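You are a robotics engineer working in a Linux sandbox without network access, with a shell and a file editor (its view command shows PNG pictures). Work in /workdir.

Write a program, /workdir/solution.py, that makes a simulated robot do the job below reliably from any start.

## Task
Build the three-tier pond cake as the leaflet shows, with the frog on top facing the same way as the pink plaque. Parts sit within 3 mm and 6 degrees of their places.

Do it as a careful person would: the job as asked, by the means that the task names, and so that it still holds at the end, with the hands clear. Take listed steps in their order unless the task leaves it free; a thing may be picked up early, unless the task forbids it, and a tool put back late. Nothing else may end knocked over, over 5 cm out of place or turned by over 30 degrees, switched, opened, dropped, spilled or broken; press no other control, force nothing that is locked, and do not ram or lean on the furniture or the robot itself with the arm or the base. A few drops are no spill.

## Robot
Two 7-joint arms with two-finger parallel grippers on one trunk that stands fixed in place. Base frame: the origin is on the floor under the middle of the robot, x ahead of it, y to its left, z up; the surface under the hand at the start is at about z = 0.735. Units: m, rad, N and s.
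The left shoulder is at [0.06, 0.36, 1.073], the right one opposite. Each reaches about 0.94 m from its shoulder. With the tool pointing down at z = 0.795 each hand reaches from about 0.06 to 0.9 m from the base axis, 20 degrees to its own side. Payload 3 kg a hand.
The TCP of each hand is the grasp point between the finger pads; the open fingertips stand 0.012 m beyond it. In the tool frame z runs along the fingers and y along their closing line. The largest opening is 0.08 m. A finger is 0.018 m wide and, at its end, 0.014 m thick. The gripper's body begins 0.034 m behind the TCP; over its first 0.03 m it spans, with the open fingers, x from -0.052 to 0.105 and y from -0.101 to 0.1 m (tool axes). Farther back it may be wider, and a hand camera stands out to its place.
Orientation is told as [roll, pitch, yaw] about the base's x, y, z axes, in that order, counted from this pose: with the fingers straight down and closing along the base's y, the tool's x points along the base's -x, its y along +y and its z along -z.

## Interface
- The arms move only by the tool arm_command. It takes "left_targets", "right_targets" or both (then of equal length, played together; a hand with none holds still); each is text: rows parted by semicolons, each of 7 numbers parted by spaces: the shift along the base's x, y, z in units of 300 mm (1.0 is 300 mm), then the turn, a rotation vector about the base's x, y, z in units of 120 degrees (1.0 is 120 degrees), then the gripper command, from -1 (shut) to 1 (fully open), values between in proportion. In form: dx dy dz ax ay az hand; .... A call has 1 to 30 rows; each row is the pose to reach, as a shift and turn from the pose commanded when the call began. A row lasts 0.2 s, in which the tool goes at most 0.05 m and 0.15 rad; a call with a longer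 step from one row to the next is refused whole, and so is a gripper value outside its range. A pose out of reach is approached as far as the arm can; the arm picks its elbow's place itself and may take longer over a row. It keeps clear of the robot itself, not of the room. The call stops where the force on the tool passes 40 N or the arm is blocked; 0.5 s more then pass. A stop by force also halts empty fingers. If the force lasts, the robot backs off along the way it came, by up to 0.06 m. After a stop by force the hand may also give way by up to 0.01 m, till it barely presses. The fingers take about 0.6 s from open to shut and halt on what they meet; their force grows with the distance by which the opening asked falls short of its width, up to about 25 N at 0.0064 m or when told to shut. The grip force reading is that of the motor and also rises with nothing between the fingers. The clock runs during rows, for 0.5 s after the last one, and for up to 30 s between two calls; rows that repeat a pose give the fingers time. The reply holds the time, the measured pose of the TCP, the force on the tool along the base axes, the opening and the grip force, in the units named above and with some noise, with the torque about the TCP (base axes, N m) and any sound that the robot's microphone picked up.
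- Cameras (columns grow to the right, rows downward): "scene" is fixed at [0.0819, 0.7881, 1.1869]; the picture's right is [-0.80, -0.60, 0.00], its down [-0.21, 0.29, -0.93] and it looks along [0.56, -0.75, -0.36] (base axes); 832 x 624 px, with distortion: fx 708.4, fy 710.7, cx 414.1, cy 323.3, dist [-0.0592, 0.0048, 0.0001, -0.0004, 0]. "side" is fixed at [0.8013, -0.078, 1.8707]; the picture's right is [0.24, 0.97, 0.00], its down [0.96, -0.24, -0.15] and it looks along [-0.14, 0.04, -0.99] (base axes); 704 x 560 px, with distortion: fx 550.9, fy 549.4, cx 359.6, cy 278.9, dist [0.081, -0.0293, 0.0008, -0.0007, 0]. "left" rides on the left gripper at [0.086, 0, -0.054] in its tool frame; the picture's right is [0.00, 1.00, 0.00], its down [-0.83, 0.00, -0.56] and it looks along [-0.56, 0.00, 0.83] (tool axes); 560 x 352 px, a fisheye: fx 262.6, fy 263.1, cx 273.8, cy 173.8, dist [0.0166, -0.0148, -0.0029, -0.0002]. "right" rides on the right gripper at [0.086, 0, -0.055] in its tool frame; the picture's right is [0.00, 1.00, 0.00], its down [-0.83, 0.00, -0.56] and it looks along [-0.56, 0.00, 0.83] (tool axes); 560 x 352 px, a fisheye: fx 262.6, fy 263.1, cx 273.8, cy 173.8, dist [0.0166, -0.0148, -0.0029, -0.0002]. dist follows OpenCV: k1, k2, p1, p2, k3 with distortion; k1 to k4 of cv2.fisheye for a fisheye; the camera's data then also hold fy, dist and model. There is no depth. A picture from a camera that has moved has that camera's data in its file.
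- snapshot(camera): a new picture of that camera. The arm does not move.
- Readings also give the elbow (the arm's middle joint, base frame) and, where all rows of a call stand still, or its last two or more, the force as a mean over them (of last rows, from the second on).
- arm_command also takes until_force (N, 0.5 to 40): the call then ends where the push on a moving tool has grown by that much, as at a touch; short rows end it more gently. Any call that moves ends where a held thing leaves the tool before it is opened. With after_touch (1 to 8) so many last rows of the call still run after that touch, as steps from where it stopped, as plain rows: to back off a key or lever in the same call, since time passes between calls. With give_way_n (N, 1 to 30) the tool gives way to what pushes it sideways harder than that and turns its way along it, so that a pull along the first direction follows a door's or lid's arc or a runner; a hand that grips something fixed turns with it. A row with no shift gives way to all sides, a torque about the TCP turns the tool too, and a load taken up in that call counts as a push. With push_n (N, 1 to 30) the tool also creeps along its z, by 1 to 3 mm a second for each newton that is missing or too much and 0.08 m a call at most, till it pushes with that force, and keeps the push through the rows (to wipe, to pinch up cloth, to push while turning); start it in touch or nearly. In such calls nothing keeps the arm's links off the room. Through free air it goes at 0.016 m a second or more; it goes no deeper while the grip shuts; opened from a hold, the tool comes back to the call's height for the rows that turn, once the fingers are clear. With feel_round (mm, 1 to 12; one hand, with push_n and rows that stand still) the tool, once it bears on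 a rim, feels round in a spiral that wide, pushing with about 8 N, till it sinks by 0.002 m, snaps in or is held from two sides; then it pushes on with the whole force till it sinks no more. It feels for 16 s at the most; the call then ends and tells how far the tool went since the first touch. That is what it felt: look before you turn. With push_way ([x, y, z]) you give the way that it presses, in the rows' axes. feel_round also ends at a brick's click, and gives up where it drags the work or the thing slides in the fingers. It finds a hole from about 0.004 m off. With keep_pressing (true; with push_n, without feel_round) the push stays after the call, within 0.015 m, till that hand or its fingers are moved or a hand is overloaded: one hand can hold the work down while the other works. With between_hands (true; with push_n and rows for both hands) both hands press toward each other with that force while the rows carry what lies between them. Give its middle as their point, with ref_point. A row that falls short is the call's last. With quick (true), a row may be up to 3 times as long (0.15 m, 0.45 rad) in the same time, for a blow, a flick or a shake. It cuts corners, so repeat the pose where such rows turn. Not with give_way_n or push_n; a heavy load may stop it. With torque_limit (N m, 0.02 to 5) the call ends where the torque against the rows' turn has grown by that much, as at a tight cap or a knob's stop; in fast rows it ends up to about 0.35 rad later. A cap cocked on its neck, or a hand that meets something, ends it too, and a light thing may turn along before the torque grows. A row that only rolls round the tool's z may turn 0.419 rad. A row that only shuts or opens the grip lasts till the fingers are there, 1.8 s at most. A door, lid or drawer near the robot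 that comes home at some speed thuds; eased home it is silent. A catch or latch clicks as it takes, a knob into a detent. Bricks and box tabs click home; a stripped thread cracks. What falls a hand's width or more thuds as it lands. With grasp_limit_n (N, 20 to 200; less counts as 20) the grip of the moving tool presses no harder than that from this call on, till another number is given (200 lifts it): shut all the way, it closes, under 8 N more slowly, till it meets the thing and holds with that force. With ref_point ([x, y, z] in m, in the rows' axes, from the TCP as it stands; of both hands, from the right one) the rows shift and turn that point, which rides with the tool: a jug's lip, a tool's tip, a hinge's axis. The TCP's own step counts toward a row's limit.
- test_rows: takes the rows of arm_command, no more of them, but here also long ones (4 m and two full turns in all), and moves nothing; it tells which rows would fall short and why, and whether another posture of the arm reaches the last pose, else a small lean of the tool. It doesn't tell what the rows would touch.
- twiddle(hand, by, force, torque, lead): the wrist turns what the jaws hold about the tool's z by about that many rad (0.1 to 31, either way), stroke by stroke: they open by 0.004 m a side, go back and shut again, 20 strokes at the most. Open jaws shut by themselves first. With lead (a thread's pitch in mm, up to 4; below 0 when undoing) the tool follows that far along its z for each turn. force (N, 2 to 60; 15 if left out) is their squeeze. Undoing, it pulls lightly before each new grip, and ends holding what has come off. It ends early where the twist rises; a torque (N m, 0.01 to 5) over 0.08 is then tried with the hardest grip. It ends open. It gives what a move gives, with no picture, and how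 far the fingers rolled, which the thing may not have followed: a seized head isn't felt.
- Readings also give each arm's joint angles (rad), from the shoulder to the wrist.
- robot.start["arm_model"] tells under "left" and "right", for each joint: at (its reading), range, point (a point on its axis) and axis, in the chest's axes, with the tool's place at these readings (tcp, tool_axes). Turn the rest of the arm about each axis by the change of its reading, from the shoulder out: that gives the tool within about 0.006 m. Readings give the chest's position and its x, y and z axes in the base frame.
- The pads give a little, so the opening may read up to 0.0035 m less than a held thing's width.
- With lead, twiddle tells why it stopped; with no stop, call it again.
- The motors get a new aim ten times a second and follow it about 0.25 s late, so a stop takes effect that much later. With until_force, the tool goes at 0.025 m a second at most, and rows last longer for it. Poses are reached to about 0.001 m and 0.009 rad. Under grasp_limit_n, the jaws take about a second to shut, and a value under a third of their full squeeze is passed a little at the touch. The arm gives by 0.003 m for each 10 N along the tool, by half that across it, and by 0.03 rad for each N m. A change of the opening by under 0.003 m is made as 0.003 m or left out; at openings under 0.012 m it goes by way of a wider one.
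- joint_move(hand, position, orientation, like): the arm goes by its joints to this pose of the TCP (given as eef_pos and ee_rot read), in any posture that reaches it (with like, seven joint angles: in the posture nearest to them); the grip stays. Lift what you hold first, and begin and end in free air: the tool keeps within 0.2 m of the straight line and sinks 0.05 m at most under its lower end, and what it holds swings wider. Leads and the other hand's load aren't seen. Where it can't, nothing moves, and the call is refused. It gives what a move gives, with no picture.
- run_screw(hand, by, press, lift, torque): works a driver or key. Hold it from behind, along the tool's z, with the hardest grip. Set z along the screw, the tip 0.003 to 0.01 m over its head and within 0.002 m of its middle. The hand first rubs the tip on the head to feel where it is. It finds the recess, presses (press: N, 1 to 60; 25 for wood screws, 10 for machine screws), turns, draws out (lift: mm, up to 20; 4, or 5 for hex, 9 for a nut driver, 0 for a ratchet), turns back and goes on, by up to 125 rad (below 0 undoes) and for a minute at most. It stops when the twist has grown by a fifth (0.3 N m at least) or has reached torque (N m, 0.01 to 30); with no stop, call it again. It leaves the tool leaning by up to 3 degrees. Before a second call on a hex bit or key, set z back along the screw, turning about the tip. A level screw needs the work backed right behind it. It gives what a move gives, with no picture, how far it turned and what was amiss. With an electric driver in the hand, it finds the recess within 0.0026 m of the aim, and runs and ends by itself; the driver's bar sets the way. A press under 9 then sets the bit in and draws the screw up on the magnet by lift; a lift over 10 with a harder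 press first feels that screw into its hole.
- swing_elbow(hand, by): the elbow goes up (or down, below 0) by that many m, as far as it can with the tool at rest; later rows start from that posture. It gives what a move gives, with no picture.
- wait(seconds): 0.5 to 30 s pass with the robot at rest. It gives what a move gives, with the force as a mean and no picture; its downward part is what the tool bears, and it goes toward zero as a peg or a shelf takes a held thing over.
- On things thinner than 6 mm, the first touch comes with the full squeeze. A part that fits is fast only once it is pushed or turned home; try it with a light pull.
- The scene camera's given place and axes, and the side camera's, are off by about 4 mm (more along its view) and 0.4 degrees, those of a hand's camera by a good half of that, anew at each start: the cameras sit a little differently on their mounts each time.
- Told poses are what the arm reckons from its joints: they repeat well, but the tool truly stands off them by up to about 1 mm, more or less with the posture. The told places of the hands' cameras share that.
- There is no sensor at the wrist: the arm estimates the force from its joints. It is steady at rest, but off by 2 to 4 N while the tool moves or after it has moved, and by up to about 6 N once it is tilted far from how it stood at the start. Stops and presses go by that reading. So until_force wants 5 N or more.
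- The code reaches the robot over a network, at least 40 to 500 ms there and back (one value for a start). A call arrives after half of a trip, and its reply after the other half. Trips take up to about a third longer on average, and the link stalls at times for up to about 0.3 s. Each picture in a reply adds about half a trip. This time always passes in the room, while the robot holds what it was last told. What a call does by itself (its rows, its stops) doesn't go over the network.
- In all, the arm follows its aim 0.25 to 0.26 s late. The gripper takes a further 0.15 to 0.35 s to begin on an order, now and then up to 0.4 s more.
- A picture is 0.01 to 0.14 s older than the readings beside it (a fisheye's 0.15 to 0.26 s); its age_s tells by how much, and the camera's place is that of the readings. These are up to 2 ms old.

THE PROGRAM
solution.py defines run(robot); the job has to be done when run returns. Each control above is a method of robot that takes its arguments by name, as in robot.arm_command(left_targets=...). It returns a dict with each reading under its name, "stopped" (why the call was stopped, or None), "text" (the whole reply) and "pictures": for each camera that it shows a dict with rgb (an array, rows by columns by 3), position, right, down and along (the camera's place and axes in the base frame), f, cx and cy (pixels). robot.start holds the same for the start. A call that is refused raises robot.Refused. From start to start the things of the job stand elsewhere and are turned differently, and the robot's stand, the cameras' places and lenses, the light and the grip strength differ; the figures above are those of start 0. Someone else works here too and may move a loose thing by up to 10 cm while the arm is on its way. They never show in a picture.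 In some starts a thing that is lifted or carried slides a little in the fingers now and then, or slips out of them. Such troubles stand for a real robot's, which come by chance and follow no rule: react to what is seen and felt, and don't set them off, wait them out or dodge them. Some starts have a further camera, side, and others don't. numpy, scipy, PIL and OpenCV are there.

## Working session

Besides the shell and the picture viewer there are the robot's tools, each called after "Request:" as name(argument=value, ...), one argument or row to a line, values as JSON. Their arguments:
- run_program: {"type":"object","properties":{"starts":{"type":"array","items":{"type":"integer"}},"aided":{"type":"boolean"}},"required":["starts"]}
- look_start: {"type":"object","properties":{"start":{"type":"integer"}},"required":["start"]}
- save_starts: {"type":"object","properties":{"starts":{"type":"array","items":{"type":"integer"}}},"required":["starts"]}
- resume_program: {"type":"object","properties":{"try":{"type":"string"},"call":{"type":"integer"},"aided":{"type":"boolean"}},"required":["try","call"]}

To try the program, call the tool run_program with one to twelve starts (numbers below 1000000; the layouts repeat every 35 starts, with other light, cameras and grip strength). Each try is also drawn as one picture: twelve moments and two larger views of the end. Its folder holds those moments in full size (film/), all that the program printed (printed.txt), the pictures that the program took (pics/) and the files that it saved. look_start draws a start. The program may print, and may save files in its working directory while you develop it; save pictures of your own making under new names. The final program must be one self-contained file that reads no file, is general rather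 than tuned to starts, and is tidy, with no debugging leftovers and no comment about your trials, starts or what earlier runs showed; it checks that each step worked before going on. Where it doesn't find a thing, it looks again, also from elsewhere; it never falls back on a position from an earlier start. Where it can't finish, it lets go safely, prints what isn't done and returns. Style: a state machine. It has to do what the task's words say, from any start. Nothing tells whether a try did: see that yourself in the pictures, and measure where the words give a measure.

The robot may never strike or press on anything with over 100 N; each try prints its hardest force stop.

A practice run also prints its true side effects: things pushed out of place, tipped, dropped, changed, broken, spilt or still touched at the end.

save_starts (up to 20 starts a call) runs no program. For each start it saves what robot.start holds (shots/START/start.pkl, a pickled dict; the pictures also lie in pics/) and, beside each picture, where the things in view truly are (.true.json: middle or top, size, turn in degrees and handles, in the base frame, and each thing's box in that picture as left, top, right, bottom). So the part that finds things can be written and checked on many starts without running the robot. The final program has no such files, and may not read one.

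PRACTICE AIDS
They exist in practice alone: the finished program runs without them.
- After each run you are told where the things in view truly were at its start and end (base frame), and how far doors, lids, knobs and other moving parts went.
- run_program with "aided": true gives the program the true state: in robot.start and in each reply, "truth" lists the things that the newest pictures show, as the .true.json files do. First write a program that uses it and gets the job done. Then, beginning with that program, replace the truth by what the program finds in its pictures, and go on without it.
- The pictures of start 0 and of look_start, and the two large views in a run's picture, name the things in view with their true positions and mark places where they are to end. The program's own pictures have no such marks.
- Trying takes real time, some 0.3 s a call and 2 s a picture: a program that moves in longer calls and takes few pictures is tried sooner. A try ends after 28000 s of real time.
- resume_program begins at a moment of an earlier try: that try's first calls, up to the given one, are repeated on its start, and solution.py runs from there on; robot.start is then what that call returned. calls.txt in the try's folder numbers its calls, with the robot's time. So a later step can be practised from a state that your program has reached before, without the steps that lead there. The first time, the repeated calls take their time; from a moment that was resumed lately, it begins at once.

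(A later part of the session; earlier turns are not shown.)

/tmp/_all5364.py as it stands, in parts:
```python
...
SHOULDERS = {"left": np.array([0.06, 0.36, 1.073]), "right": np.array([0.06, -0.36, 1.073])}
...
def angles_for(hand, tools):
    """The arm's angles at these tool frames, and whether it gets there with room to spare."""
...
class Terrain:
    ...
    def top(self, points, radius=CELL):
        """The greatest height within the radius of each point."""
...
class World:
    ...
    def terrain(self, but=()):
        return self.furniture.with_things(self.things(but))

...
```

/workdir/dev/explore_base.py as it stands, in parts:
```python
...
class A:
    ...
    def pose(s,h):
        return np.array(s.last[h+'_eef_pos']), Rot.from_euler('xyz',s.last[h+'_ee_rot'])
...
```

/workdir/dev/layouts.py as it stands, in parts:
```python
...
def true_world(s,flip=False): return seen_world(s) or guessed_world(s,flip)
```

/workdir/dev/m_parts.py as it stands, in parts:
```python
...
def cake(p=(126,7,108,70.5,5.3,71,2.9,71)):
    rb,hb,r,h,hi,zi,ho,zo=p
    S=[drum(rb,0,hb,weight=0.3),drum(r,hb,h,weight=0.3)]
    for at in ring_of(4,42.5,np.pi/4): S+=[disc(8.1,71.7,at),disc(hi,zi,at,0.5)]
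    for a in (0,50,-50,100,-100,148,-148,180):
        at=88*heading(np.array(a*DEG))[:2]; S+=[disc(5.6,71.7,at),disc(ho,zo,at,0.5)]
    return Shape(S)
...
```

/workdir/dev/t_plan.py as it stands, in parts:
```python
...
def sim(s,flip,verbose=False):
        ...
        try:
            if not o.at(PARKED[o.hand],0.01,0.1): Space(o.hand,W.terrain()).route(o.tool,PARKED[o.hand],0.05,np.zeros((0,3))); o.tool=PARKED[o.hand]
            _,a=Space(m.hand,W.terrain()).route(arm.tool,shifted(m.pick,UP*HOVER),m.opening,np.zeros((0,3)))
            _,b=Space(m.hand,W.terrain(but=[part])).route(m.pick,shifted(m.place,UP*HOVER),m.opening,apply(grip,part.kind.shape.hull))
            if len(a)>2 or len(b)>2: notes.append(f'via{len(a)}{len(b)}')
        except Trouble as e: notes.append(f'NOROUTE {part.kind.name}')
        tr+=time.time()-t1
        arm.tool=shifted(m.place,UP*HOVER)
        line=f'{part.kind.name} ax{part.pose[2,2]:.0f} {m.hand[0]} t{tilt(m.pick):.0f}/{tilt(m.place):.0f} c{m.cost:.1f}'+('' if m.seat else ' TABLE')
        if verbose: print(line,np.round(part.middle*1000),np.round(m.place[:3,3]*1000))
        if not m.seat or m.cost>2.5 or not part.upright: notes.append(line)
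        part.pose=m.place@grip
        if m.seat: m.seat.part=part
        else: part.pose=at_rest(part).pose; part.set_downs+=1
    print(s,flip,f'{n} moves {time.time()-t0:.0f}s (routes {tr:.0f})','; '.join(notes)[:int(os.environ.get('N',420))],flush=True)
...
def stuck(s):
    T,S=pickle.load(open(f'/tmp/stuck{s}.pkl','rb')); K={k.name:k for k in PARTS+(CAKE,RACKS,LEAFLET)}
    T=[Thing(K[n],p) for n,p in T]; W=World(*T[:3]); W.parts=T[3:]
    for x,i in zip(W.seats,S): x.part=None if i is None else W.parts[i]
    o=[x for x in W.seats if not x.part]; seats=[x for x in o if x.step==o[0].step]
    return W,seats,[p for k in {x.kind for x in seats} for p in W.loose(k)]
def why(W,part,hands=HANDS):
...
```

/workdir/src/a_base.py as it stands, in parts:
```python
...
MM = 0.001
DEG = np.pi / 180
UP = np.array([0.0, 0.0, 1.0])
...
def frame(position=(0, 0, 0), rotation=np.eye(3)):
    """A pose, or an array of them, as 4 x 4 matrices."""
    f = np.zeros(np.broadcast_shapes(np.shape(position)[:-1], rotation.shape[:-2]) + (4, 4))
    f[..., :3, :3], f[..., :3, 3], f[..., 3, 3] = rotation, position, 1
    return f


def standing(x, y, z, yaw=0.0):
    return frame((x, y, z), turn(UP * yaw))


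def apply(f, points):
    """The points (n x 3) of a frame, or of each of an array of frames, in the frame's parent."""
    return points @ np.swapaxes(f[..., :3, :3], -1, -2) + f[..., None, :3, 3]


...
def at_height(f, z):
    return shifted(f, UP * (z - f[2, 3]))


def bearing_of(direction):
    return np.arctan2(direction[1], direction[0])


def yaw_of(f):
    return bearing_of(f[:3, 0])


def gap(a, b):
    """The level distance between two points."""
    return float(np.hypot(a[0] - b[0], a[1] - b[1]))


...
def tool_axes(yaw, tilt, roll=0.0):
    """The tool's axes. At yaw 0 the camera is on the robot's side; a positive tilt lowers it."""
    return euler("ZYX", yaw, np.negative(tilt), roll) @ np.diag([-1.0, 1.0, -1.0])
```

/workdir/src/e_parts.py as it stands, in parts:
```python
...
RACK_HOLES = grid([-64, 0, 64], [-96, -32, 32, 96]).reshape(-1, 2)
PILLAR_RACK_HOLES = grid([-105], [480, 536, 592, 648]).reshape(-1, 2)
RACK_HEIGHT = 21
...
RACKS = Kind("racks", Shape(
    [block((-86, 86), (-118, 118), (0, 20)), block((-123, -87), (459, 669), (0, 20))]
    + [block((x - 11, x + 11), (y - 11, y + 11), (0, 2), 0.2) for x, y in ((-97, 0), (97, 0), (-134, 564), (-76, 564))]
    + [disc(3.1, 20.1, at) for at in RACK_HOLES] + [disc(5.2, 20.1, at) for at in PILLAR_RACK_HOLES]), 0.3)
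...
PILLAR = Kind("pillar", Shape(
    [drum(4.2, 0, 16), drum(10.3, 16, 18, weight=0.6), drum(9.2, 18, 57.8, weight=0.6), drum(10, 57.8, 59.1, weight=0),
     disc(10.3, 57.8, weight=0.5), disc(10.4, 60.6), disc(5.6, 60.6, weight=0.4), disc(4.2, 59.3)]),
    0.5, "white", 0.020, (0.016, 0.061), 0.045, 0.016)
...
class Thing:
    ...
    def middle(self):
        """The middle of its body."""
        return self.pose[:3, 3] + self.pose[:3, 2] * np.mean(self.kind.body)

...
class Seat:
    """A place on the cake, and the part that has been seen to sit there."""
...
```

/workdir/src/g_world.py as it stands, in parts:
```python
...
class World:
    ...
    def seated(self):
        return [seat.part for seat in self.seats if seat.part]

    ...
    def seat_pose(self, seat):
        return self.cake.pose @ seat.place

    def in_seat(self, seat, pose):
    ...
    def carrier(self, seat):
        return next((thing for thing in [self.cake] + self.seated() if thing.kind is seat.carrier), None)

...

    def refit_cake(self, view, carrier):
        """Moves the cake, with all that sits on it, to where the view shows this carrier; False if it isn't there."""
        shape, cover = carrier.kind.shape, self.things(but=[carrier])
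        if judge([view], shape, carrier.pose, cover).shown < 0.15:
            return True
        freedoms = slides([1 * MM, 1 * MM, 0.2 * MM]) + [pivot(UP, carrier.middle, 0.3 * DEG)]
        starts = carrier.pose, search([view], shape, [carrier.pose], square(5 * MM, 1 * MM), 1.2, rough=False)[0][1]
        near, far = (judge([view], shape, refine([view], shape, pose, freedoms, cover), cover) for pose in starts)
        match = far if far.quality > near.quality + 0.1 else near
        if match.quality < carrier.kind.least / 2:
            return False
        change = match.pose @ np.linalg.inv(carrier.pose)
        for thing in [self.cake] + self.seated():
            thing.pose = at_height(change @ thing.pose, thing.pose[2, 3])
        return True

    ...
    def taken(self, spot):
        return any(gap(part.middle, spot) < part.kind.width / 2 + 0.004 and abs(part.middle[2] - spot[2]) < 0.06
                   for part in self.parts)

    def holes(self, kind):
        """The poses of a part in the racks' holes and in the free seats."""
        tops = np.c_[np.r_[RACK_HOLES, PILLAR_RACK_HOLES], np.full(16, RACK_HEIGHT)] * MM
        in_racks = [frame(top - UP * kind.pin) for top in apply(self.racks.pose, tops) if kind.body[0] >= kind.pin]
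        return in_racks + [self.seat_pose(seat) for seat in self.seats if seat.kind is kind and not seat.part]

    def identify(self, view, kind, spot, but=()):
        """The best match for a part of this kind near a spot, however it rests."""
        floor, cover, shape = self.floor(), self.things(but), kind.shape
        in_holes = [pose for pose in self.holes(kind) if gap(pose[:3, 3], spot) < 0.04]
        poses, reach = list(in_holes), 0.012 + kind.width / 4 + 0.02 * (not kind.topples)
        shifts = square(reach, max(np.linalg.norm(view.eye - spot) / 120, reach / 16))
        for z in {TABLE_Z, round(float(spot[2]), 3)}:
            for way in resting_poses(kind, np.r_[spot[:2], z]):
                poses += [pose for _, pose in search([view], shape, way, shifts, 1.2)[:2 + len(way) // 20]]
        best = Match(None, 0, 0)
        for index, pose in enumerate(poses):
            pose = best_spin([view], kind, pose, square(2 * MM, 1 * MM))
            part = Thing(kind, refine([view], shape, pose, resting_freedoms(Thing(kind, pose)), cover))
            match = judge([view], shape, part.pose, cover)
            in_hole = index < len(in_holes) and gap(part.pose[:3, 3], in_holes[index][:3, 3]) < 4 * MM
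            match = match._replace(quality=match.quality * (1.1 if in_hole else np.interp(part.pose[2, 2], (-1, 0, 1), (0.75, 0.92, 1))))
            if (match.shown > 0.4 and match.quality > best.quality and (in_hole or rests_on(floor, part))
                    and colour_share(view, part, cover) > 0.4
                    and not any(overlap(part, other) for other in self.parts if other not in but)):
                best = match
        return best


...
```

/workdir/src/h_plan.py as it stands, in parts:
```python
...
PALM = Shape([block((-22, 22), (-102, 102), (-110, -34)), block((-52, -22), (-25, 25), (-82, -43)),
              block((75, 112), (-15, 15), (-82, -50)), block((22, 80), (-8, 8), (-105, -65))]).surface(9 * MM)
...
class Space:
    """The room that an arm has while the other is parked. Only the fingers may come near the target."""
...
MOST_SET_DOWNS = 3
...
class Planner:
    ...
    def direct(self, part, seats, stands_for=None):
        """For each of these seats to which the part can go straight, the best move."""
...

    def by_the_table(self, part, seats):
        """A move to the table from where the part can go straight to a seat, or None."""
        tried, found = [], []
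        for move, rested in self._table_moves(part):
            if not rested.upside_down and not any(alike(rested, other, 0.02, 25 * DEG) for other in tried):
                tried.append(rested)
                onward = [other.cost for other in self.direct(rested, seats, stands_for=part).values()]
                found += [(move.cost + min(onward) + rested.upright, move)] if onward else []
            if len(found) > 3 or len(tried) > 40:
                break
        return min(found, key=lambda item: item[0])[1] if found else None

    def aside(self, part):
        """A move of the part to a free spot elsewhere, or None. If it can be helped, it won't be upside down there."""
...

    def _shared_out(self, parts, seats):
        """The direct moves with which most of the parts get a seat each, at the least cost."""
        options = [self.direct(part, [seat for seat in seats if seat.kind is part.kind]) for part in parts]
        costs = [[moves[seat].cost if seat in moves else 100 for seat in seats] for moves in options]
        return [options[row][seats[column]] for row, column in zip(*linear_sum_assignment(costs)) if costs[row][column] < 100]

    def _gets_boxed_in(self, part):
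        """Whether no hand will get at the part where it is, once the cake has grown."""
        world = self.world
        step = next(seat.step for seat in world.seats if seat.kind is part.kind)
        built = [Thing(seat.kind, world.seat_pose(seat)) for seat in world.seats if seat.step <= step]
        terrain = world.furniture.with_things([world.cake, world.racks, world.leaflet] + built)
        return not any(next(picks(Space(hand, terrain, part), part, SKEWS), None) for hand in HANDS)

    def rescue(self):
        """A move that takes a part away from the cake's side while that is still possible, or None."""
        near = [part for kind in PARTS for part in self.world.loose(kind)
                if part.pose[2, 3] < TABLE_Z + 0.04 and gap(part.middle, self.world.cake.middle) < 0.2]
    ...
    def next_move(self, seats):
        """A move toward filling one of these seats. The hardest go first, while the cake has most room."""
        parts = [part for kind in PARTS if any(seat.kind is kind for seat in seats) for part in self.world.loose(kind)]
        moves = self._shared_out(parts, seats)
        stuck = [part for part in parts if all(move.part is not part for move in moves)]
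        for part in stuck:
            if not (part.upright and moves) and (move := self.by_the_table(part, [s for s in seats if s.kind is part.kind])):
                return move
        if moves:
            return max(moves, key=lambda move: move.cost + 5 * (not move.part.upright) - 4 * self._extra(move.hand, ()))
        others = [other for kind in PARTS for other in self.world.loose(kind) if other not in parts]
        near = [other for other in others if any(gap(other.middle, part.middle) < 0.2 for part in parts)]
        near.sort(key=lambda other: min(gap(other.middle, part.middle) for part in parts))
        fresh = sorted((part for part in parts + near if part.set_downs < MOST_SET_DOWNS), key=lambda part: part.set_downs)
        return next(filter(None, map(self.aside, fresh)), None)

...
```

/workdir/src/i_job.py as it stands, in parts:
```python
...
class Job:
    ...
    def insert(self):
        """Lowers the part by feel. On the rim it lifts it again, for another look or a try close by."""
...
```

```bash
cd /workdir && export OPENBLAS_NUM_THREADS=1; python - <<'E'
s=open('src/g_world.py').read()
s=s.replace('''        return self.cake.pose @ seat.place
''','''        return (self.racks if seat.carrier is RACKS else self.cake).pose @ seat.place
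''')
s=s.replace("for thing in [self.cake] + self.seated() if thing.kind is seat.carrier)","for thing in [self.cake, self.racks] + self.seated() if thing.kind is seat.carrier)")
s=s.replace('''    def refit_cake(self, view, carrier):
        """Moves the cake, with all that sits on it, to where the view shows this carrier; False if it isn't there."""''','''    def move_carrier(self, carrier, pose):
        """Moves the racks, or the cake with all that sits on it, so that this carrier has the pose."""
        change = pose @ np.linalg.inv(carrier.pose)
        for thing in [carrier] if carrier is self.racks else [self.cake] + self.seated():
            thing.pose = at_height(change @ thing.pose, thing.pose[2, 3])

    def refit(self, view, carrier):
        """Moves a seat's carrier to where the view shows it; False if it isn't there."""''')
s=s.replace('''        change = match.pose @ np.linalg.inv(carrier.pose)
        for thing in [self.cake] + self.seated():
            thing.pose = at_height(change @ thing.pose, thing.pose[2, 3])
        return True''','''        self.move_carrier(carrier, match.pose)
        return True''')
a=s.index('    def holes('); b=s.index('    def identify(')
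s=s[:a]+'''    def rack_seats(self, kind):
        """The racks' holes that take this kind of part."""
        places = PILLAR_RACK_HOLES if kind is PILLAR else RACK_HOLES if kind.body[0] >= kind.pin and kind.topples else ()
        return [Seat(0, kind, RACKS, standing(x * MM, y * MM, RACK_HEIGHT * MM - kind.pin)) for x, y in places]

'''+s[b:]
s=s.replace('''        in_holes = [pose for pose in self.holes(kind) if gap(pose[:3, 3], spot) < 0.04]''','''        seats = self.rack_seats(kind) + [seat for seat in self.seats if seat.kind is kind and not seat.part]
        in_holes = [pose for pose in map(self.seat_pose, seats) if gap(pose[:3, 3], spot) < 0.04]''')
open('src/g_world.py','w').write(s)
s=open('src/i_job.py').read()
s=s.replace("refit_cake","refit")
open('src/i_job.py','w').write(s)
s=open('dev/trace.py').read()
s=s.replace("refit_cake","refit")
open('dev/trace.py','w').write(s)
s=open('src/h_plan.py').read()
s=s.replace('''    def by_the_table(self, part, seats):
        """A move to the table from where the part can go straight to a seat, or None."""
''','''    def by_the_rack(self, part, seats):
        """A move that stands a lying part up in a hole from where it can go straight to a seat, or None."""
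        world = self.world
        holes = [hole for hole in world.rack_seats(part.kind) if not world.taken(world.seat_pose(hole)[:3, 3])]
        moves = sorted(self.direct(part, holes).values(), key=lambda move: move.cost) if part.lying else ()
        return next((move for move in moves if self.direct(Thing(part.kind, world.seat_pose(move.seat)), seats, part)), None)

    def by_the_table(self, part, seats):
        """A move to the table from where the part can go straight to one of the seats, or None."""
''')
a=s.index('    def _shared_out('); b=s.index('    def _gets_boxed_in(')
s=s[:a]+'''    def _shared_out(self, parts, seats):
        """The direct moves with which most of the parts get a seat each; the nearest seats are left for the others."""
        options = [self.direct(part, [seat for seat in seats if seat.kind is part.kind]) for part in parts]
        spare = [100 + 100 * self.world.seat_pose(seat)[0, 3] for seat in seats]
        costs = [[moves[seat].cost if seat in moves else cost + 100 * (seat.kind is not part.kind)
                  for seat, cost in zip(seats, spare)] for part, moves in zip(parts, options)]
        return [options[row][seats[column]] for row, column in zip(*linear_sum_assignment(costs)) if costs[row][column] < 100]

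    def _detour(self, part, seats):
        """A first move for a part that can't go straight to any of the seats, or None."""
        seats = [seat for seat in seats if seat.kind is part.kind]
        move = self.by_the_rack(part, seats) or self.by_the_table(part, seats)
        if not move and part.lying:
            move = self.by_the_table(part, self.world.rack_seats(part.kind))
        return move or (self.aside(part) if part.upside_down else None)

'''+s[b:]
s=s.replace('''            if not (part.upright and moves) and (move := self.by_the_table(part, [s for s in seats if s.kind is part.kind])):''','''            if not (part.upright and moves) and part.set_downs < 2 * MOST_SET_DOWNS and (move := self._detour(part, seats)):''')
open('src/h_plan.py','w').write(s)
s=open('dev/t_plan.py').read()
s=s.replace("('' if m.seat else ' TABLE')","(' TABLE' if not m.seat else '' if m.seat.step else ' RACK')")
open('dev/t_plan.py','w').write(s)
E
cat > /tmp/a.py <<'E'
import sys; sys.path.insert(0,'/workdir/dev')
from t_plan import *
for s in (30,33):
    W,seats,parts=stuck(s); p=parts[0]; print(s,np.round(p.middle*1000)); why(W,p)
E
python /tmp/a.py | grep -v "^ *-\?[0-9]* [- ]*$" & python dev/t_plan.py 0 26 27 29 8 6; wait
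```

```text
30 [880.  17. 773.]
left
 -36 ------------------------ ------------------------ ------------P----------- ------------P-----------
  36 ------------------------ ------------------------ P----------------------- P-----------------------
 -44 ------------P----------- ------------P----------- ------------P----------- ------------P-----------
  42 P----------------------- P----------------------- PP---------------------P PP---------------------P
 -50 ------------P----------- ------------P----------- ------------P----------- ------------P-----------
 -56 ------------P----------- ------------P----------- ------------P----------- ------------P-----------
33 [873. 126. 742.]
left
 -24 ------------PAA--------- ------------PAA--------- ------------PAA--------- ------------PAA---------
  22 CP---------------------P CP---------------------P CPP-------------------PP CPP-------------------PP
  29 PPP-------------------PP PPP-------------------PP PPPP-----------------PPP PPPP-----------------PPP
 -36 ---------P--P-CC-------- ---------P--P-CC-------- ---------P--P-CC-------- ---------P--P-CC--------
  36 P-PP-----------------PP- P-PP-----------------PP- P-PP-----------------PP- P-PP-----------------PP-
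 -44 ---------PP-P-CC-------- ---------PP-P-CC-------- ---------PP-P-PC-------- ---------PP-P-PC--------
  42 P-PP-----------------PP- P-PP-----------------PP- P-PP-----------------PP- P-PP-----------------PP-
 -50 ---------PP-P-PC-------- ---------PP-P-PC-------- ---------PP-P-PP-------- ---------PP-P-PP--------
 -56 ---------PP-P-PP-------- ---------PP-P-PP-------- ---------PP-P-PP-------- ---------PP-P-PP--------
26 0 23 moves 24s (routes 3) pillar ax-0 l t-12/-12 c0.7 TABLE; pillar ax0 r t29/-61 c1.8; white lily ax-1 r t-44/-44 c3.9 TABLE; white lily ax-1 r t29/-50 c2.2 TABLE; white lily ax0 r t-24/66 c0.9; via33
27 0 22 moves 20s (routes 3) pillar ax-0 l t-44/46 c1.6; pink lily ax-1 r t-24/-24 c3.9 TABLE; pink lily ax-1 l t-50/29 c2.8 TABLE; pink lily ax0 r t22/-68 c2.3; via33
29 0 24 moves 34s (routes 3) RESCUE step 2; white lily ax0 l t-12/-12 c4.0 TABLE; white lily ax0 r t-50/-50 c4.5 TABLE; white lily ax1 r t-0/-0 c1.0 TABLE; pink lily ax0 r t-24/-24 c5.5 TABLE; pink lily ax0 l t22/-68 c1.4; white lily ax0 l t-36/54 c1.3; white lily ax0 r t-24/66 c1.1
8 0 23 moves 34s (routes 3) frog ax1 r t-24/-24 c1.1 TABLE; pink lily ax0 r t-24/-24 c6.2 TABLE; pink lily ax0 l t22/-68 c3.0; white lily ax0 r t-0/-0 c1.2 TABLE; white lily ax0 r t-44/46 c2.6; white lily ax0 r t-24/66 c1.0
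6 0 22 moves 24s (routes 3) white lily ax0 r t12/12 c1.6 TABLE; white lily ax0 r t-44/-44 c3.7 TABLE; white lily ax0 r t-24/66 c0.8; white lily ax0 l t-36/54 c1.5; small tier ax1 l t-36/-36 c3.4
```

```bash
cd /workdir && export OPENBLAS_NUM_THREADS=1; cat > /tmp/a.py <<'E'
import sys; sys.path.insert(0,'/workdir/dev')
from t_plan import *
np.set_printoptions(precision=0,suppress=True,linewidth=200)
W=true_world(30); p=[p for p in W.parts if abs(p.middle[0]-0.88)<0.002][0]
print(W.cake.pose[:3,3]*1000,W.leaflet.pose[:3,3]*1000,yaw_of(W.leaflet.pose)/DEG)
sp=Space('left',W.terrain(but=[p]),p)
b=bearing_of(p.middle-SHOULDERS['left'])
for tl,yaw in ((-36,180),(-44,180),(-50,180),(-56,180),(36,0),(42,0)):
    t=frame(p.pose[:3,3]+UP*0.05,tool_axes(b+yaw*DEG,tl*DEG))@frame(-UP*0.006)
    P=apply(t,PALM); d=P[:,2]-sp.terrain.top(P,0.006); k=d<0.003
    print(tl,k.sum(),d.min()*1000,PALM[d.argmin()]*1000,P[d.argmin()]*1000, angles_for('left',t[None])[1])
E
python /tmp/a.py
```

```text
[685.  20. 735.] [ 869. -230.  735.] 0.26468830502436663
-36 2 1.5976643359433274 [-52.  17. -59.] [800.  33. 806.] [ True]
-44 12 -15.363734986102106 [-52.  25. -51.] [799.  24. 789.] [ True]
-50 25 -23.423975193461068 [-52.  25. -51.] [799.  24. 781.] [ True]
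-56 45 -27.986063121585136 [-52.  25. -59.] [794.  26. 778.] [ True]
36 120 -42.73700137827841 [112.  -8. -50.] [763.  58. 764.] [ True]
42 142 -55.53652249197649 [112.  -8. -50.] [766.  57. 751.] [ True]
```

```bash
cd /workdir && wc -l src/*.py dev/*.py && cat src/a_base.py src/b_view.py
```

```text
    97 src/a_base.py
   122 src/b_view.py
   131 src/c_shape.py
   141 src/d_fit.py
   152 src/e_parts.py
   167 src/f_arm.py
   363 src/g_world.py
   356 src/h_plan.py
   333 src/i_job.py
    67 dev/bench.py
    16 dev/bench2.py
    48 dev/cam.py
    66 dev/collect1.py
    79 dev/common.py
    43 dev/exp_elbow.py
    45 dev/exp_model.py
    38 dev/explore_base.py
    33 dev/fitmodel.py
    20 dev/holes0.py
     9 dev/joints.py
    19 dev/lay.py
    30 dev/layouts.py
    61 dev/m2.py
    28 dev/m3.py
    39 dev/m_all.py
    32 dev/m_all2.py
    19 dev/m_all3.py
    25 dev/m_cake.py
    24 dev/m_frog.py
    23 dev/m_leaf.py
    22 dev/m_lily.py
    22 dev/m_lily2.py
    44 dev/m_parts.py
    31 dev/m_room.py
    15 dev/m_rush.py
     4 dev/m_rush_model.py
    13 dev/mont.py
    18 dev/prof.py
    44 dev/recorder.py
    16 dev/room0.py
    11 dev/show_parts.py
    20 dev/survey_close.py
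     7 dev/survey_only.py
    10 dev/t1.py
    12 dev/t_bal.py
     4 dev/t_c.py
    21 dev/t_cal.py
    18 dev/t_cal2.py
    32 dev/t_cal3.py
    18 dev/t_dbg.py
    21 dev/t_dbg2.py
    21 dev/t_e.py
    22 dev/t_id.py
    11 dev/t_id2.py
     9 dev/t_id3.py
    15 dev/t_id4.py
    17 dev/t_id5.py
    13 dev/t_id6.py
    12 dev/t_lens.py
    13 dev/t_lens2.py
    70 dev/t_plan.py
    14 dev/t_r.py
    14 dev/t_room.py
    12 dev/t_s.py
    33 dev/t_scan.py
     4 dev/t_v.py
    16 dev/t_w.py
     8 dev/t_why.py
    88 dev/trace.py
  3421 total
"""Builds the three-tier pond cake of the leaflet with two arms and their hand cameras."""
import itertools
from collections import namedtuple
from dataclasses import dataclass, replace
from functools import cached_property

import cv2
import numpy as np
from scipy import ndimage
from scipy.linalg import expm
from scipy.optimize import linear_sum_assignment
from scipy.spatial.transform import Rotation

MM = 0.001
DEG = np.pi / 180
UP = np.array([0.0, 0.0, 1.0])
TABLE_Z = 0.735
HANDS = ("left", "right")


class Trouble(Exception):
    """A step did not work out."""


# ---------------------------------------------------------------- geometry

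def unit(v):
    return v / (np.linalg.norm(v, axis=-1, keepdims=True) + 1e-12)


def dot(a, b):
    return (a * b).sum(-1)


def turn(vector):
    return Rotation.from_rotvec(vector).as_matrix()


def euler(order, *angles):
    """Rotations about the turning axes, in this order, for arrays of angles."""
    angles = np.stack(np.broadcast_arrays(*angles), -1)
    return Rotation.from_euler(order, angles.reshape(-1, len(order))).as_matrix().reshape(angles.shape[:-1] + (3, 3))


def heading(angle):
    """The level unit vector(s) at this angle from the base's x."""
    return np.stack([np.cos(angle), np.sin(angle), np.zeros_like(angle)], -1)


def wrap(angle):
    return (angle + np.pi) % (2 * np.pi) - np.pi


def frame(position=(0, 0, 0), rotation=np.eye(3)):
    """A pose, or an array of them, as 4 x 4 matrices."""
    f = np.zeros(np.broadcast_shapes(np.shape(position)[:-1], rotation.shape[:-2]) + (4, 4))
    f[..., :3, :3], f[..., :3, 3], f[..., 3, 3] = rotation, position, 1
    return f


def standing(x, y, z, yaw=0.0):
    return frame((x, y, z), turn(UP * yaw))


def apply(f, points):
    """The points (n x 3) of a frame, or of each of an array of frames, in the frame's parent."""
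    return points @ np.swapaxes(f[..., :3, :3], -1, -2) + f[..., None, :3, 3]


def shifted(f, shift):
    return frame(f[..., :3, 3] + shift, f[..., :3, :3])


def at_height(f, z):
    return shifted(f, UP * (z - f[2, 3]))


def bearing_of(direction):
    return np.arctan2(direction[1], direction[0])


def yaw_of(f):
    return bearing_of(f[:3, 0])


def gap(a, b):
    """The level distance between two points."""
    return float(np.hypot(a[0] - b[0], a[1] - b[1]))


def grid(*axes):
    return np.stack(np.meshgrid(*axes, indexing="ij"), -1)


def tool_axes(yaw, tilt, roll=0.0):
    """The tool's axes. At yaw 0 the camera is on the robot's side; a positive tilt lowers it."""
    return euler("ZYX", yaw, np.negative(tilt), roll) @ np.diag([-1.0, 1.0, -1.0])


# ---------------------------------------------------------------- pictures

# Hue from, hue to (degrees), least and greatest saturation.
COLOURS = {
    "teal": (155, 200, 0.22, 1.0),
    "white": (0, 360, 0.0, 0.33),
    "yellow": (42, 66, 0.55, 1.0),
    "pink": (310, 360, 0.18, 1.0),
    "green": (75, 150, 0.25, 1.0),
    "brown": (3, 30, 0.45, 1.0),
}
SHARP = 0.6


class View:
    """A picture of an arm's camera, with that camera's pose and lens."""

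    def __init__(self, picture, arm):
        self.hand, self.tool, self.opening = arm.hand, arm.tool, arm.opening
        self.pose = arm.tool @ arm.camera
        self.rgb = np.asarray(picture["rgb"], np.uint8)
        self.focal = np.array([picture["f"], picture["fy"]])
        self.centre = np.array([picture["cx"], picture["cy"]])
        self.bend = np.r_[picture["dist"][3::-1], 1]
        self.grains = {}

    @property
    def eye(self):
        return self.pose[:3, 3]

    def project(self, points):
        c = (points - self.eye) @ self.pose[:3, :3]
        r = np.hypot(c[..., 0], c[..., 1]) + 1e-12
        angle = np.minimum(np.arctan2(r, c[..., 2]), 1.35)
        return c[..., :2] * (angle * np.polyval(self.bend, angle ** 2) / r)[..., None] * self.focal + self.centre

    @staticmethod
    def sample(image, pixels):
        """The image's values at these pixels (any shape of array), 0 outside it."""
        flat = np.asarray(pixels, np.float32).reshape(-1, 2)
        padded = np.zeros((-(-len(flat) // 1024) * 1024 + 1024, 2), np.float32)
        padded[:len(flat)] = flat
        values = cv2.remap(image, padded.reshape(-1, 1024, 2), None, cv2.INTER_LINEAR)
        return values.reshape((-1,) + image.shape[2:])[:len(flat)].reshape(pixels.shape[:-1] + image.shape[2:])

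    @cached_property
    def valid(self):
        """1 where the picture shows the room and not the lens's rim or the own hand."""
        height, width = self.rgb.shape[:2]
        mask = np.zeros((height, width), np.uint8)
        mask[2:-2, 2:-2] = 1
        off = (grid(np.arange(width), np.arange(height)) - self.centre) / self.focal
        mask[np.linalg.norm(off, axis=-1).T > 1.04] = 0
        for corners in hand_outline(self.opening):
            self.fill(mask, apply(self.tool, corners), 0)
        return mask.astype(np.float32)

    def fill(self, mask, points, value):
        cv2.fillConvexPoly(mask, cv2.convexHull(np.round(self.project(points)).astype(np.int32)), value)

    @cached_property
    def tensor(self):
        """The structure tensor of the picture, in units of what counts as a faint edge."""
        image = cv2.GaussianBlur(np.sqrt(self.rgb.astype(np.float32) + 16), (0, 0), 0.6)
        gx, gy = cv2.Scharr(image, -1, 1, 0) / 32, cv2.Scharr(image, -1, 0, 1) / 32
        tensor = np.dstack([dot(gx, gx) - dot(gy, gy), 2 * dot(gx, gy), dot(gx, gx) + dot(gy, gy)])
        lit = (self.valid > 0) & (self.rgb.min(2) < 250)
        return tensor * self.valid[..., None] / (4 * np.percentile(tensor[..., 2][lit], 40) + 0.012)

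    @cached_property
    def ridges(self):
        """The crest of each edge as a vector at twice the angle of its normal; all clear edges are equally strong."""
        doubled, strength = unit(self.tensor[..., :2]), np.sqrt(self.tensor[..., 2])
        across = 1.3 * heading(np.arctan2(doubled[..., 1], doubled[..., 0]) / 2)[..., :2]
        pixels = np.dstack(np.indices(strength.shape, np.float32)[::-1])
        beside = sum(cv2.remap(strength, pixels + side * across, None, cv2.INTER_LINEAR) for side in (1, -1)) / 2
        return 2 * doubled * np.clip((strength - beside) / (0.25 * strength + 0.5), 0, 1)[..., None]

    def grain(self, blur):
        """The ridges, blurred by so many pixels."""
        if blur not in self.grains:
            self.grains[blur] = cv2.GaussianBlur(self.ridges, (0, 0), blur) * np.sqrt(blur / SHARP)
        return self.grains[blur]

    @cached_property
    def busy(self):
        """How strongly edges of several directions meet round each pixel."""
        spread = cv2.GaussianBlur(self.tensor / (self.tensor[..., 2:] + 3), (0, 0), 4)
        return spread[..., 2] - np.hypot(spread[..., 0], spread[..., 1])

    @cached_property
    def colours(self):
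        """A mask for each colour, with the picture's commonest pale tint taken for grey."""
        image = cv2.GaussianBlur(self.rgb.astype(np.float32) / 255, (0, 0), 0.7)
        lit = (image.min(2) > 0.15) & (image.max(2) < 0.96) & (self.valid > 0)
        tints = np.log(image[lit][:, ::2] / image[lit][:, 1:2])
        counts, reds, blues = np.histogram2d(*tints.T, 40, [[-0.2, 0.3], [-0.3, 0.2]])
        red, blue = np.unravel_index(ndimage.gaussian_filter(counts, 1.5).argmax(), counts.shape)
        image /= np.exp([reds[red:red + 2].mean(), 0, blues[blue:blue + 2].mean()])
        hue, saturation, value = cv2.split(cv2.cvtColor(image, cv2.COLOR_RGB2HSV))
        return {name: (hue >= first) & (hue <= last) & (saturation >= least) & (saturation <= most) & (value > 0.06)
                for name, (first, last, least, most) in COLOURS.items()}

    def colour(self, name):
        return self.colours[name] * self.valid

    def shows(self, points):
        return self.sample(self.valid, self.project(points)) > 0.9


def hand_outline(opening):
    """Point sets, in the tool's frame, whose hulls cover the hand in its own camera's picture."""
    half = opening / 2 / MM
    sets = [grid([-22, 23], [y, y + 26], [-34, -50]) for y in range(-104, 104, 26)]
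    for side in (1, -1):
        y = side * half
        pad = grid([-10, 11], [y - side, y + side * 16], [13.5, -6]).reshape(-1, 3)
        root = grid([-13, 13], [y + side * 10, y + side * 28], [-20, -40]).reshape(-1, 3)
        sets += [pad, np.r_[grid([-10, 11], [y + side * 8, y + side * 17], [-4]).reshape(-1, 3), root]]
    return [s.reshape(-1, 3) * MM for s in sets]
```

```bash
cd /workdir && cat src/i_job.py
```

```text
# ---------------------------------------------------------------- the job

# Where the hands look from at first, and where they look from next if that doesn't show all.
OVERVIEWS = (((0.42, 0.26), (0.42, -0.33)), ((0.56, 0.14), (0.56, -0.22)), ((0.36, 0.14), (0.36, -0.22)))
# The rounds of a search: the rows and columns of its raster over the table, and the distance to look from.
SEARCHES = ((2, 4, 0.27), (6, 12, 0.24), (7, 14, 0.16))
# Where to try again, in millimetres along and across the camera's view, when a pin has met the rim.
PECKS = ((0, 0), (0, 0), (2, 0), (-2, 0), (0, 2), (0, -2), (4, 0), (-4, 0), (2.5, 2.5), (-2.5, -2.5), (2.5, -2.5), (-2.5, 2.5))
MOST_SETBACKS, MOST_PLANS = 25, 120


class Job:
    """The state machine. Each state is a method that returns the next one."""

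    def __init__(self, robot):
        self.robot = robot
        self.arms = {hand: Arm(robot, hand) for hand in HANDS}
        self.arm = self.arms["left"]
        self.world = self.move = None
        self.grip = self.firm = None     # a held part's pose in the tool's frame, and the direction in which that is sure
        self.clues = []                  # where parts were last known to be before they went missing
        self.plans = self.setbacks = self.setbacks_in_a_row = self.pecks = 0

    def run(self):
        state = self.orient
        while state:
            try:
                state = state()
            except (Trouble, self.robot.Refused) as trouble:
                print(f"Setback: {trouble}")
                self.setbacks += 1
                self.setbacks_in_a_row += 1
                state = self.recover if self.setbacks <= MOST_SETBACKS + 3 else self.report

    # ---- what the states have in common

    @property
    def planner(self):
        return Planner(self.world, self.arms, 0.6 * self.setbacks_in_a_row, self.setbacks)

    def travel(self, hand, goal, terrain, opening=None):
        """Parks the other arm, then takes this one up, across and down to the goal."""
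        if not self.arms[OTHER[hand]].at(PARKED[OTHER[hand]], 0.02, 0.2):
            self._follow_route(OTHER[hand], PARKED[OTHER[hand]], terrain, None)
        self._follow_route(hand, goal, terrain, opening)

    def _follow_route(self, hand, goal, terrain, opening):
        arm = self.arm = self.arms[hand]
        load = np.zeros((0, 3)) if self.grip is None else apply(self.grip, self.move.part.kind.shape.hull)
        (start, _), angles = Space(hand, terrain).route(arm.tool, goal, max(arm.opening, opening or 0), load)
        arm.go(start)
        for leg in zip(angles, angles[1:]):
            arm.swing(*leg)
        if opening and abs(opening - arm.asked) > 1 * MM:
            arm.set_jaws(opening)
        arm.go(goal)

    def look_at(self, point, distance, but=(), **wishes):
        """A list with a new view of the point from about this distance; empty if no camera gets there."""
        terrain = self.world.terrain_unseen()
        found = self.planner.viewpoint(point, distance, terrain, self.world.terrain(but), **wishes)
        if found:
            self.travel(*found, terrain, WIDE)
        return [self.arm.look()] if found else []

    def lose(self, part):
        print(f"The {part.kind.name} is not where it should be.")
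        self.clues.append(part.middle)
        self.world.forget(part)
        return self.survey

    def held(self):
        """The held part, at its present pose."""
        self.move.part.pose = self.arm.tool @ self.grip
        if self.arm.opening < 0.3 * self.move.part.kind.width:
            raise Trouble(f"the {self.move.part.kind.name} has slipped out")
        return self.move.part

    def over_seat(self, height):
        """The tool frame that holds the part's foot so high over the rim of its seat."""
        goal = self.world.in_seat(self.move.seat, self.move.place @ self.grip)
        return shifted(goal @ np.linalg.inv(self.grip), UP * (self.move.part.kind.pin + height))

    # ---- finding things

    def orient(self):
        """Finds the cake, the racks and the leaflet from high up."""
        views = []
        for places in OVERVIEWS:
            for arm, (x, y) in zip(self.arms.values(), places):
                arm.jump(angles_for(arm.hand, frame((x, y, 1.12), tool_axes(0, 0)))[0])
                views.append(arm.look())
            cake = find_cake(views)
            racks = cake and find_fixture(views, RACKS, cake.pose[:3, 3] + (0, -0.285, 0), [0], 0.05)
            leaflet = racks and find_fixture(views, LEAFLET, racks.pose[:3, 3] + (0.19, 0.03, 0), np.arange(-20, 21, 4) * DEG, 0.05)
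            if leaflet:
                self.world = World(cake, racks, leaflet)
                return self.calibrate
        raise Trouble("the cake, the racks and the leaflet are not all in sight")

    def calibrate(self):
        """Looks at the cake from all round, which tells how it stands and how the cameras sit on the hands."""
        cake = self.world.cake
        views = [view for hand in HANDS for yaw in (60, -30, -130)
                 for view in self.look_at(cake.pose[:3, 3] + UP * 0.075, 0.175, hands=[hand], yaw=SIDE[hand] * yaw * DEG)]
        if len(views) > 3:
            pose, mounts = calibrate(views, CAKE.shape, turn_cake(views[::2], cake.pose))
            if all(judge([view], CAKE.shape, pose).quality > CAKE.least for view in views):
                cake.pose = pose
                for hand, arm in self.arms.items():
                    arm.camera = arm.camera @ mounts[hand]
                return self.survey
        self.world = None
        raise Trouble("the close views of the cake don't agree")

    def survey(self):
        """Looks for the parts that are missing: first where they were last, then ever more closely all over the table."""
        world, views = self.world, []
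        clues = [np.r_[clue[:2], world.floor().top(clue)] for clue in self.clues]
        rounds = [(clues, 0.22)] * bool(clues) + [(world.raster(rows, columns), far) for rows, columns, far in SEARCHES]
        for points, distance in rounds:
            if not any(map(world.missing, PARTS)):
                break
            for point in points:
                if not world.clear_views(views, point, 1.2 * distance if len(points) > 10 else 0.8 * distance):
                    views += self.look_at(point + UP * 0.02, distance)
            if not world.parts:
                world.refit_fixtures(views)
            for kind in filter(world.missing, PARTS):
                for spot in world.spots(views, kind):
                    if world.missing(kind) and not world.taken(spot) and (part := self._examine(views, kind, spot)):
                        world.parts.append(part)
        self.clues = []
        return self.plan

    def _examine(self, views, kind, spot):
        """The part at a spot, or None. A doubtful match counts if a close look from another side bears it out."""
        world, first, yaw = self.world, None, None
        for view in world.clear_views(views, spot, kind.sight, kind.grip)[:1]:
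            match = world.identify(view, kind, spot)
            if match.quality < 0.55 * kind.least:
                return None
            spot = np.r_[Thing(kind, match.pose).middle[:2], spot[2]]
            match = max(match, world.identify(view, kind, spot), key=lambda match: match.quality)
            first, yaw = Thing(kind, match.pose), yaw_of(view.tool) + np.pi / 2
            if match.quality > 1.25 * kind.least:
                return first
        for view in self.look_at(spot + UP * 0.025, 0.13 if kind.topples else 0.2, yaw=yaw):
            views.append(view)
            match = world.identify(view, kind, spot)
            if match.quality > kind.least:
                second = Thing(kind, match.pose)
                if match.quality > 1.25 * kind.least or first and alike(second, first, 4 * MM, 15 * DEG):
                    return second
        return None

    # ---- moving one part

    def plan(self):
        seats = self.world.open_seats()
        if not seats:
            return self.inspect
        self.plans += 1
        self.move = self.planner.next_move(seats) if self.plans < MOST_PLANS else None
        if not self.move:
            print(f"Step {seats[0].step} can't be done: a part is missing or can't be got at.")
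            return self.finish
        return self.approach

    def approach(self):
        """Goes over the part and sees that it still lies as planned."""
        world, move, part = self.world, self.move, self.move.part
        self.travel(move.hand, shifted(move.pick, UP * HOVER), world.terrain(), move.opening)
        view, planned = self.arm.look(), Thing(part.kind, part.pose)
        if world.shows(view, part):
            same = world.confirm(view, part, 6 * MM)
            other = world.identify(view, part.kind, np.r_[part.middle[:2], world.floor().top(part.middle)], but=[part])
            match = other if other.quality > same.quality * 1.15 else same
            if match.quality < 0.8 * part.kind.least:
                return self.lose(part)
            part.pose = match.pose
        if not alike(part, planned, 5 * MM, 10 * DEG):
            return self.plan
        move.pick = follow(move.pick, planned, part)
        return self.grasp

    def grasp(self):
        """Lowers the open jaws round the part, looks once more and shuts them."""
        world, arm, move, part = self.world, self.arm, self.move, self.move.part
        arm.go(shifted(move.pick, UP * HOVER))
        if not arm.feel_to(move.pick, 9, 5 * MM):
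            raise Trouble(f"the hand met something on its way down to the {part.kind.name}")
        arm.settle(move.pick)
        view, planned = arm.look(), Thing(part.kind, part.pose)
        if world.shows(view, part):
            match = world.confirm(view, part, 4 * MM)
            if match.quality < 0.6 * part.kind.least:
                raise Trouble(f"the {part.kind.name} is not between the fingers")
            part.pose = match.pose
        if not alike(part, planned, 1.5 * MM, 5 * DEG):
            arm.settle(follow(move.pick, planned, part))
        arm.set_jaws(0)
        if arm.opening < 0.3 * part.kind.width or move.seat and abs(arm.opening - part.kind.width) > 6 * MM:
            raise Trouble(f"the jaws did not shut rightly on the {part.kind.name}")
        self.grip, self.firm = np.linalg.inv(arm.tool) @ part.pose, arm.tool[2, :3]
        if move.seat:
            self.grip = centred(self.grip, part.kind)
        return self.carry

    def carry(self):
        move = self.move
        goal = self.over_seat(0.022) if move.seat else shifted(move.place, UP * 0.02)
        self.travel(move.hand, goal, self.world.terrain(but=[move.part]))
        self.held()
        self.pecks = 0
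        return self.align if move.seat else self.put_down

    def align(self):
        """Measures the part and its seat in one picture and brings the one just over the other."""
        world, arm, move = self.world, self.arm, self.move
        for _ in range(4):
            view, part = arm.look(), self.held()
            match = find_in_hand(view, part, arm.tool[:3, :3] @ self.firm, world.things(but=[part]))
            if match.quality > 0.5 * part.kind.least:
                part.pose, self.grip = match.pose, np.linalg.inv(arm.tool) @ match.pose
            if not world.refit(view, world.carrier(move.seat)):
                raise Trouble(f"the {move.seat.carrier.name} is not where it should be")
            goal = self.over_seat(4 * MM)
            if not Space(move.hand, world.terrain(but=[part])).hand_clear(self.over_seat(-part.kind.pin / 2)[None], move.opening)[0]:
                raise Trouble(f"the {part.kind.name} is held so that the hand would hit the cake")
            if arm.at(goal, 1.5 * MM, 0.03):
                break
            arm.go(at_height(goal, max(goal[2, 3], arm.tool[2, 3] - 0.003)))
            arm.settle(goal)
        return self.insert

    def insert(self):
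        """Lowers the part by feel. On the rim it lifts it again, for another look or a try close by."""
        arm, move, pin = self.arm, self.move, self.move.part.kind.pin
        along, across = np.multiply(PECKS[self.pecks], MM)
        aside = along * np.cross(arm.tool[:3, 1], UP) + across * arm.tool[:3, 1]
        arm.settle(shifted(self.over_seat(3 * MM), aside))
        arm.feel_to(shifted(self.over_seat(-pin - 1.5 * MM), aside), 6, 2 * MM)
        left = self.held().pose[2, 3] - self.world.seat_pose(move.seat)[2, 3]
        if left < pin / 2:
            return self.release
        self.pecks += 1
        if abs(left - pin) > 2 * MM:
            self.grip = np.linalg.inv(arm.tool) @ shifted(move.part.pose, UP * (pin - left))
            self.firm = arm.tool[2, :3]
        arm.go(shifted(arm.tool, UP * 5 * MM))
        if self.pecks == len(PECKS):
            raise Trouble(f"the {move.part.kind.name} does not go into its seat")
        return self.align if self.pecks % 6 == 1 else self.insert

    def put_down(self):
        self.arm.feel_to(self.move.place, 6, 3 * MM)
        return self.release

    def release(self):
        arm, move, part = self.arm, self.move, self.held()
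        arm.set_jaws(move.opening)
        self.grip = None
        part.pose = self.world.in_seat(move.seat, part.pose) if move.seat else at_rest(part).pose
        arm.go(shifted(arm.tool, UP * HOVER), 0.015)
        return self.verify if move.seat else self.plan

    def verify(self):
        """Sees that the part has stayed in its seat."""
        world, seat, part = self.world, self.move.seat, self.move.part
        match = self._seen_seated(self.arm.look(), seat, part)
        if not match or not alike(Thing(part.kind, match.pose), part, SEATED_SHIFT, SEATED_TURN):
            for view in self.look_at(part.middle, 0.15, but=[part], yaw=yaw_of(self.arm.tool) + np.pi / 2):
                match = self._seen_seated(view, seat, part)
        if not match:
            return self.lose(part)
        part.pose = match.pose
        world.open_seats()
        if seat.part is not part:
            raise Trouble(f"the {part.kind.name} does not sit right")
        self.setbacks_in_a_row = 0
        return self.plan

    def _seen_seated(self, view, seat, part):
        world = self.world
        world.refit(view, world.carrier(seat))
        part.pose = world.in_seat(seat, part.pose)
        match = world.confirm(view, part, 4 * MM)
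        return match if match.quality > 0.7 * part.kind.least and match.shown > 0.2 else None

    # ---- trouble, and the end

    def recover(self):
        """Gets the hand empty and clear, and then looks at things anew."""
        arm = self.arm
        if self.grip is not None and arm.opening > 0.3 * self.move.part.kind.width:
            return self.unload
        if self.world:
            arm.set_jaws(self.move.opening if self.move and arm.asked == 0 else arm.asked)
            arm.go(at_height(arm.tool, max(arm.tool[2, 3], min(arm.tool[2, 3] + 0.06, 1.05))))
        if self.grip is not None:
            self.grip = None
            self.lose(self.move.part)
        if self.setbacks >= MOST_SETBACKS:
            return self.finish
        return self.survey if self.world else self.orient

    def unload(self):
        """Plans to put the held part on the table."""
        arm, part = self.arm, self.held()
        space, planner = Space(arm.hand, self.world.terrain(but=[part])), self.planner
        for cost, place, _ in planner.set_downs(space, part, arm.tool, self.move.opening, planner.free_spots(part)):
            self.move = replace(self.move, place=place, seat=None)
            return self.carry
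        raise Trouble(f"there is no room to put the {part.kind.name} down")

    def inspect(self):
        return self.finish

    def finish(self):
        if self.world:
            self.travel(self.arm.hand, PARKED[self.arm.hand], self.world.terrain_unseen())
        return self.report

    def report(self):
        empty = [f"{seat.kind.name} (step {seat.step})" for seat in self.world.seats if not seat.part] if self.world else ["all"]
        print("Not done: " + ", ".join(empty) + "." if empty else "The pond cake is built.")


def run(robot):
    Job(robot).run()
```

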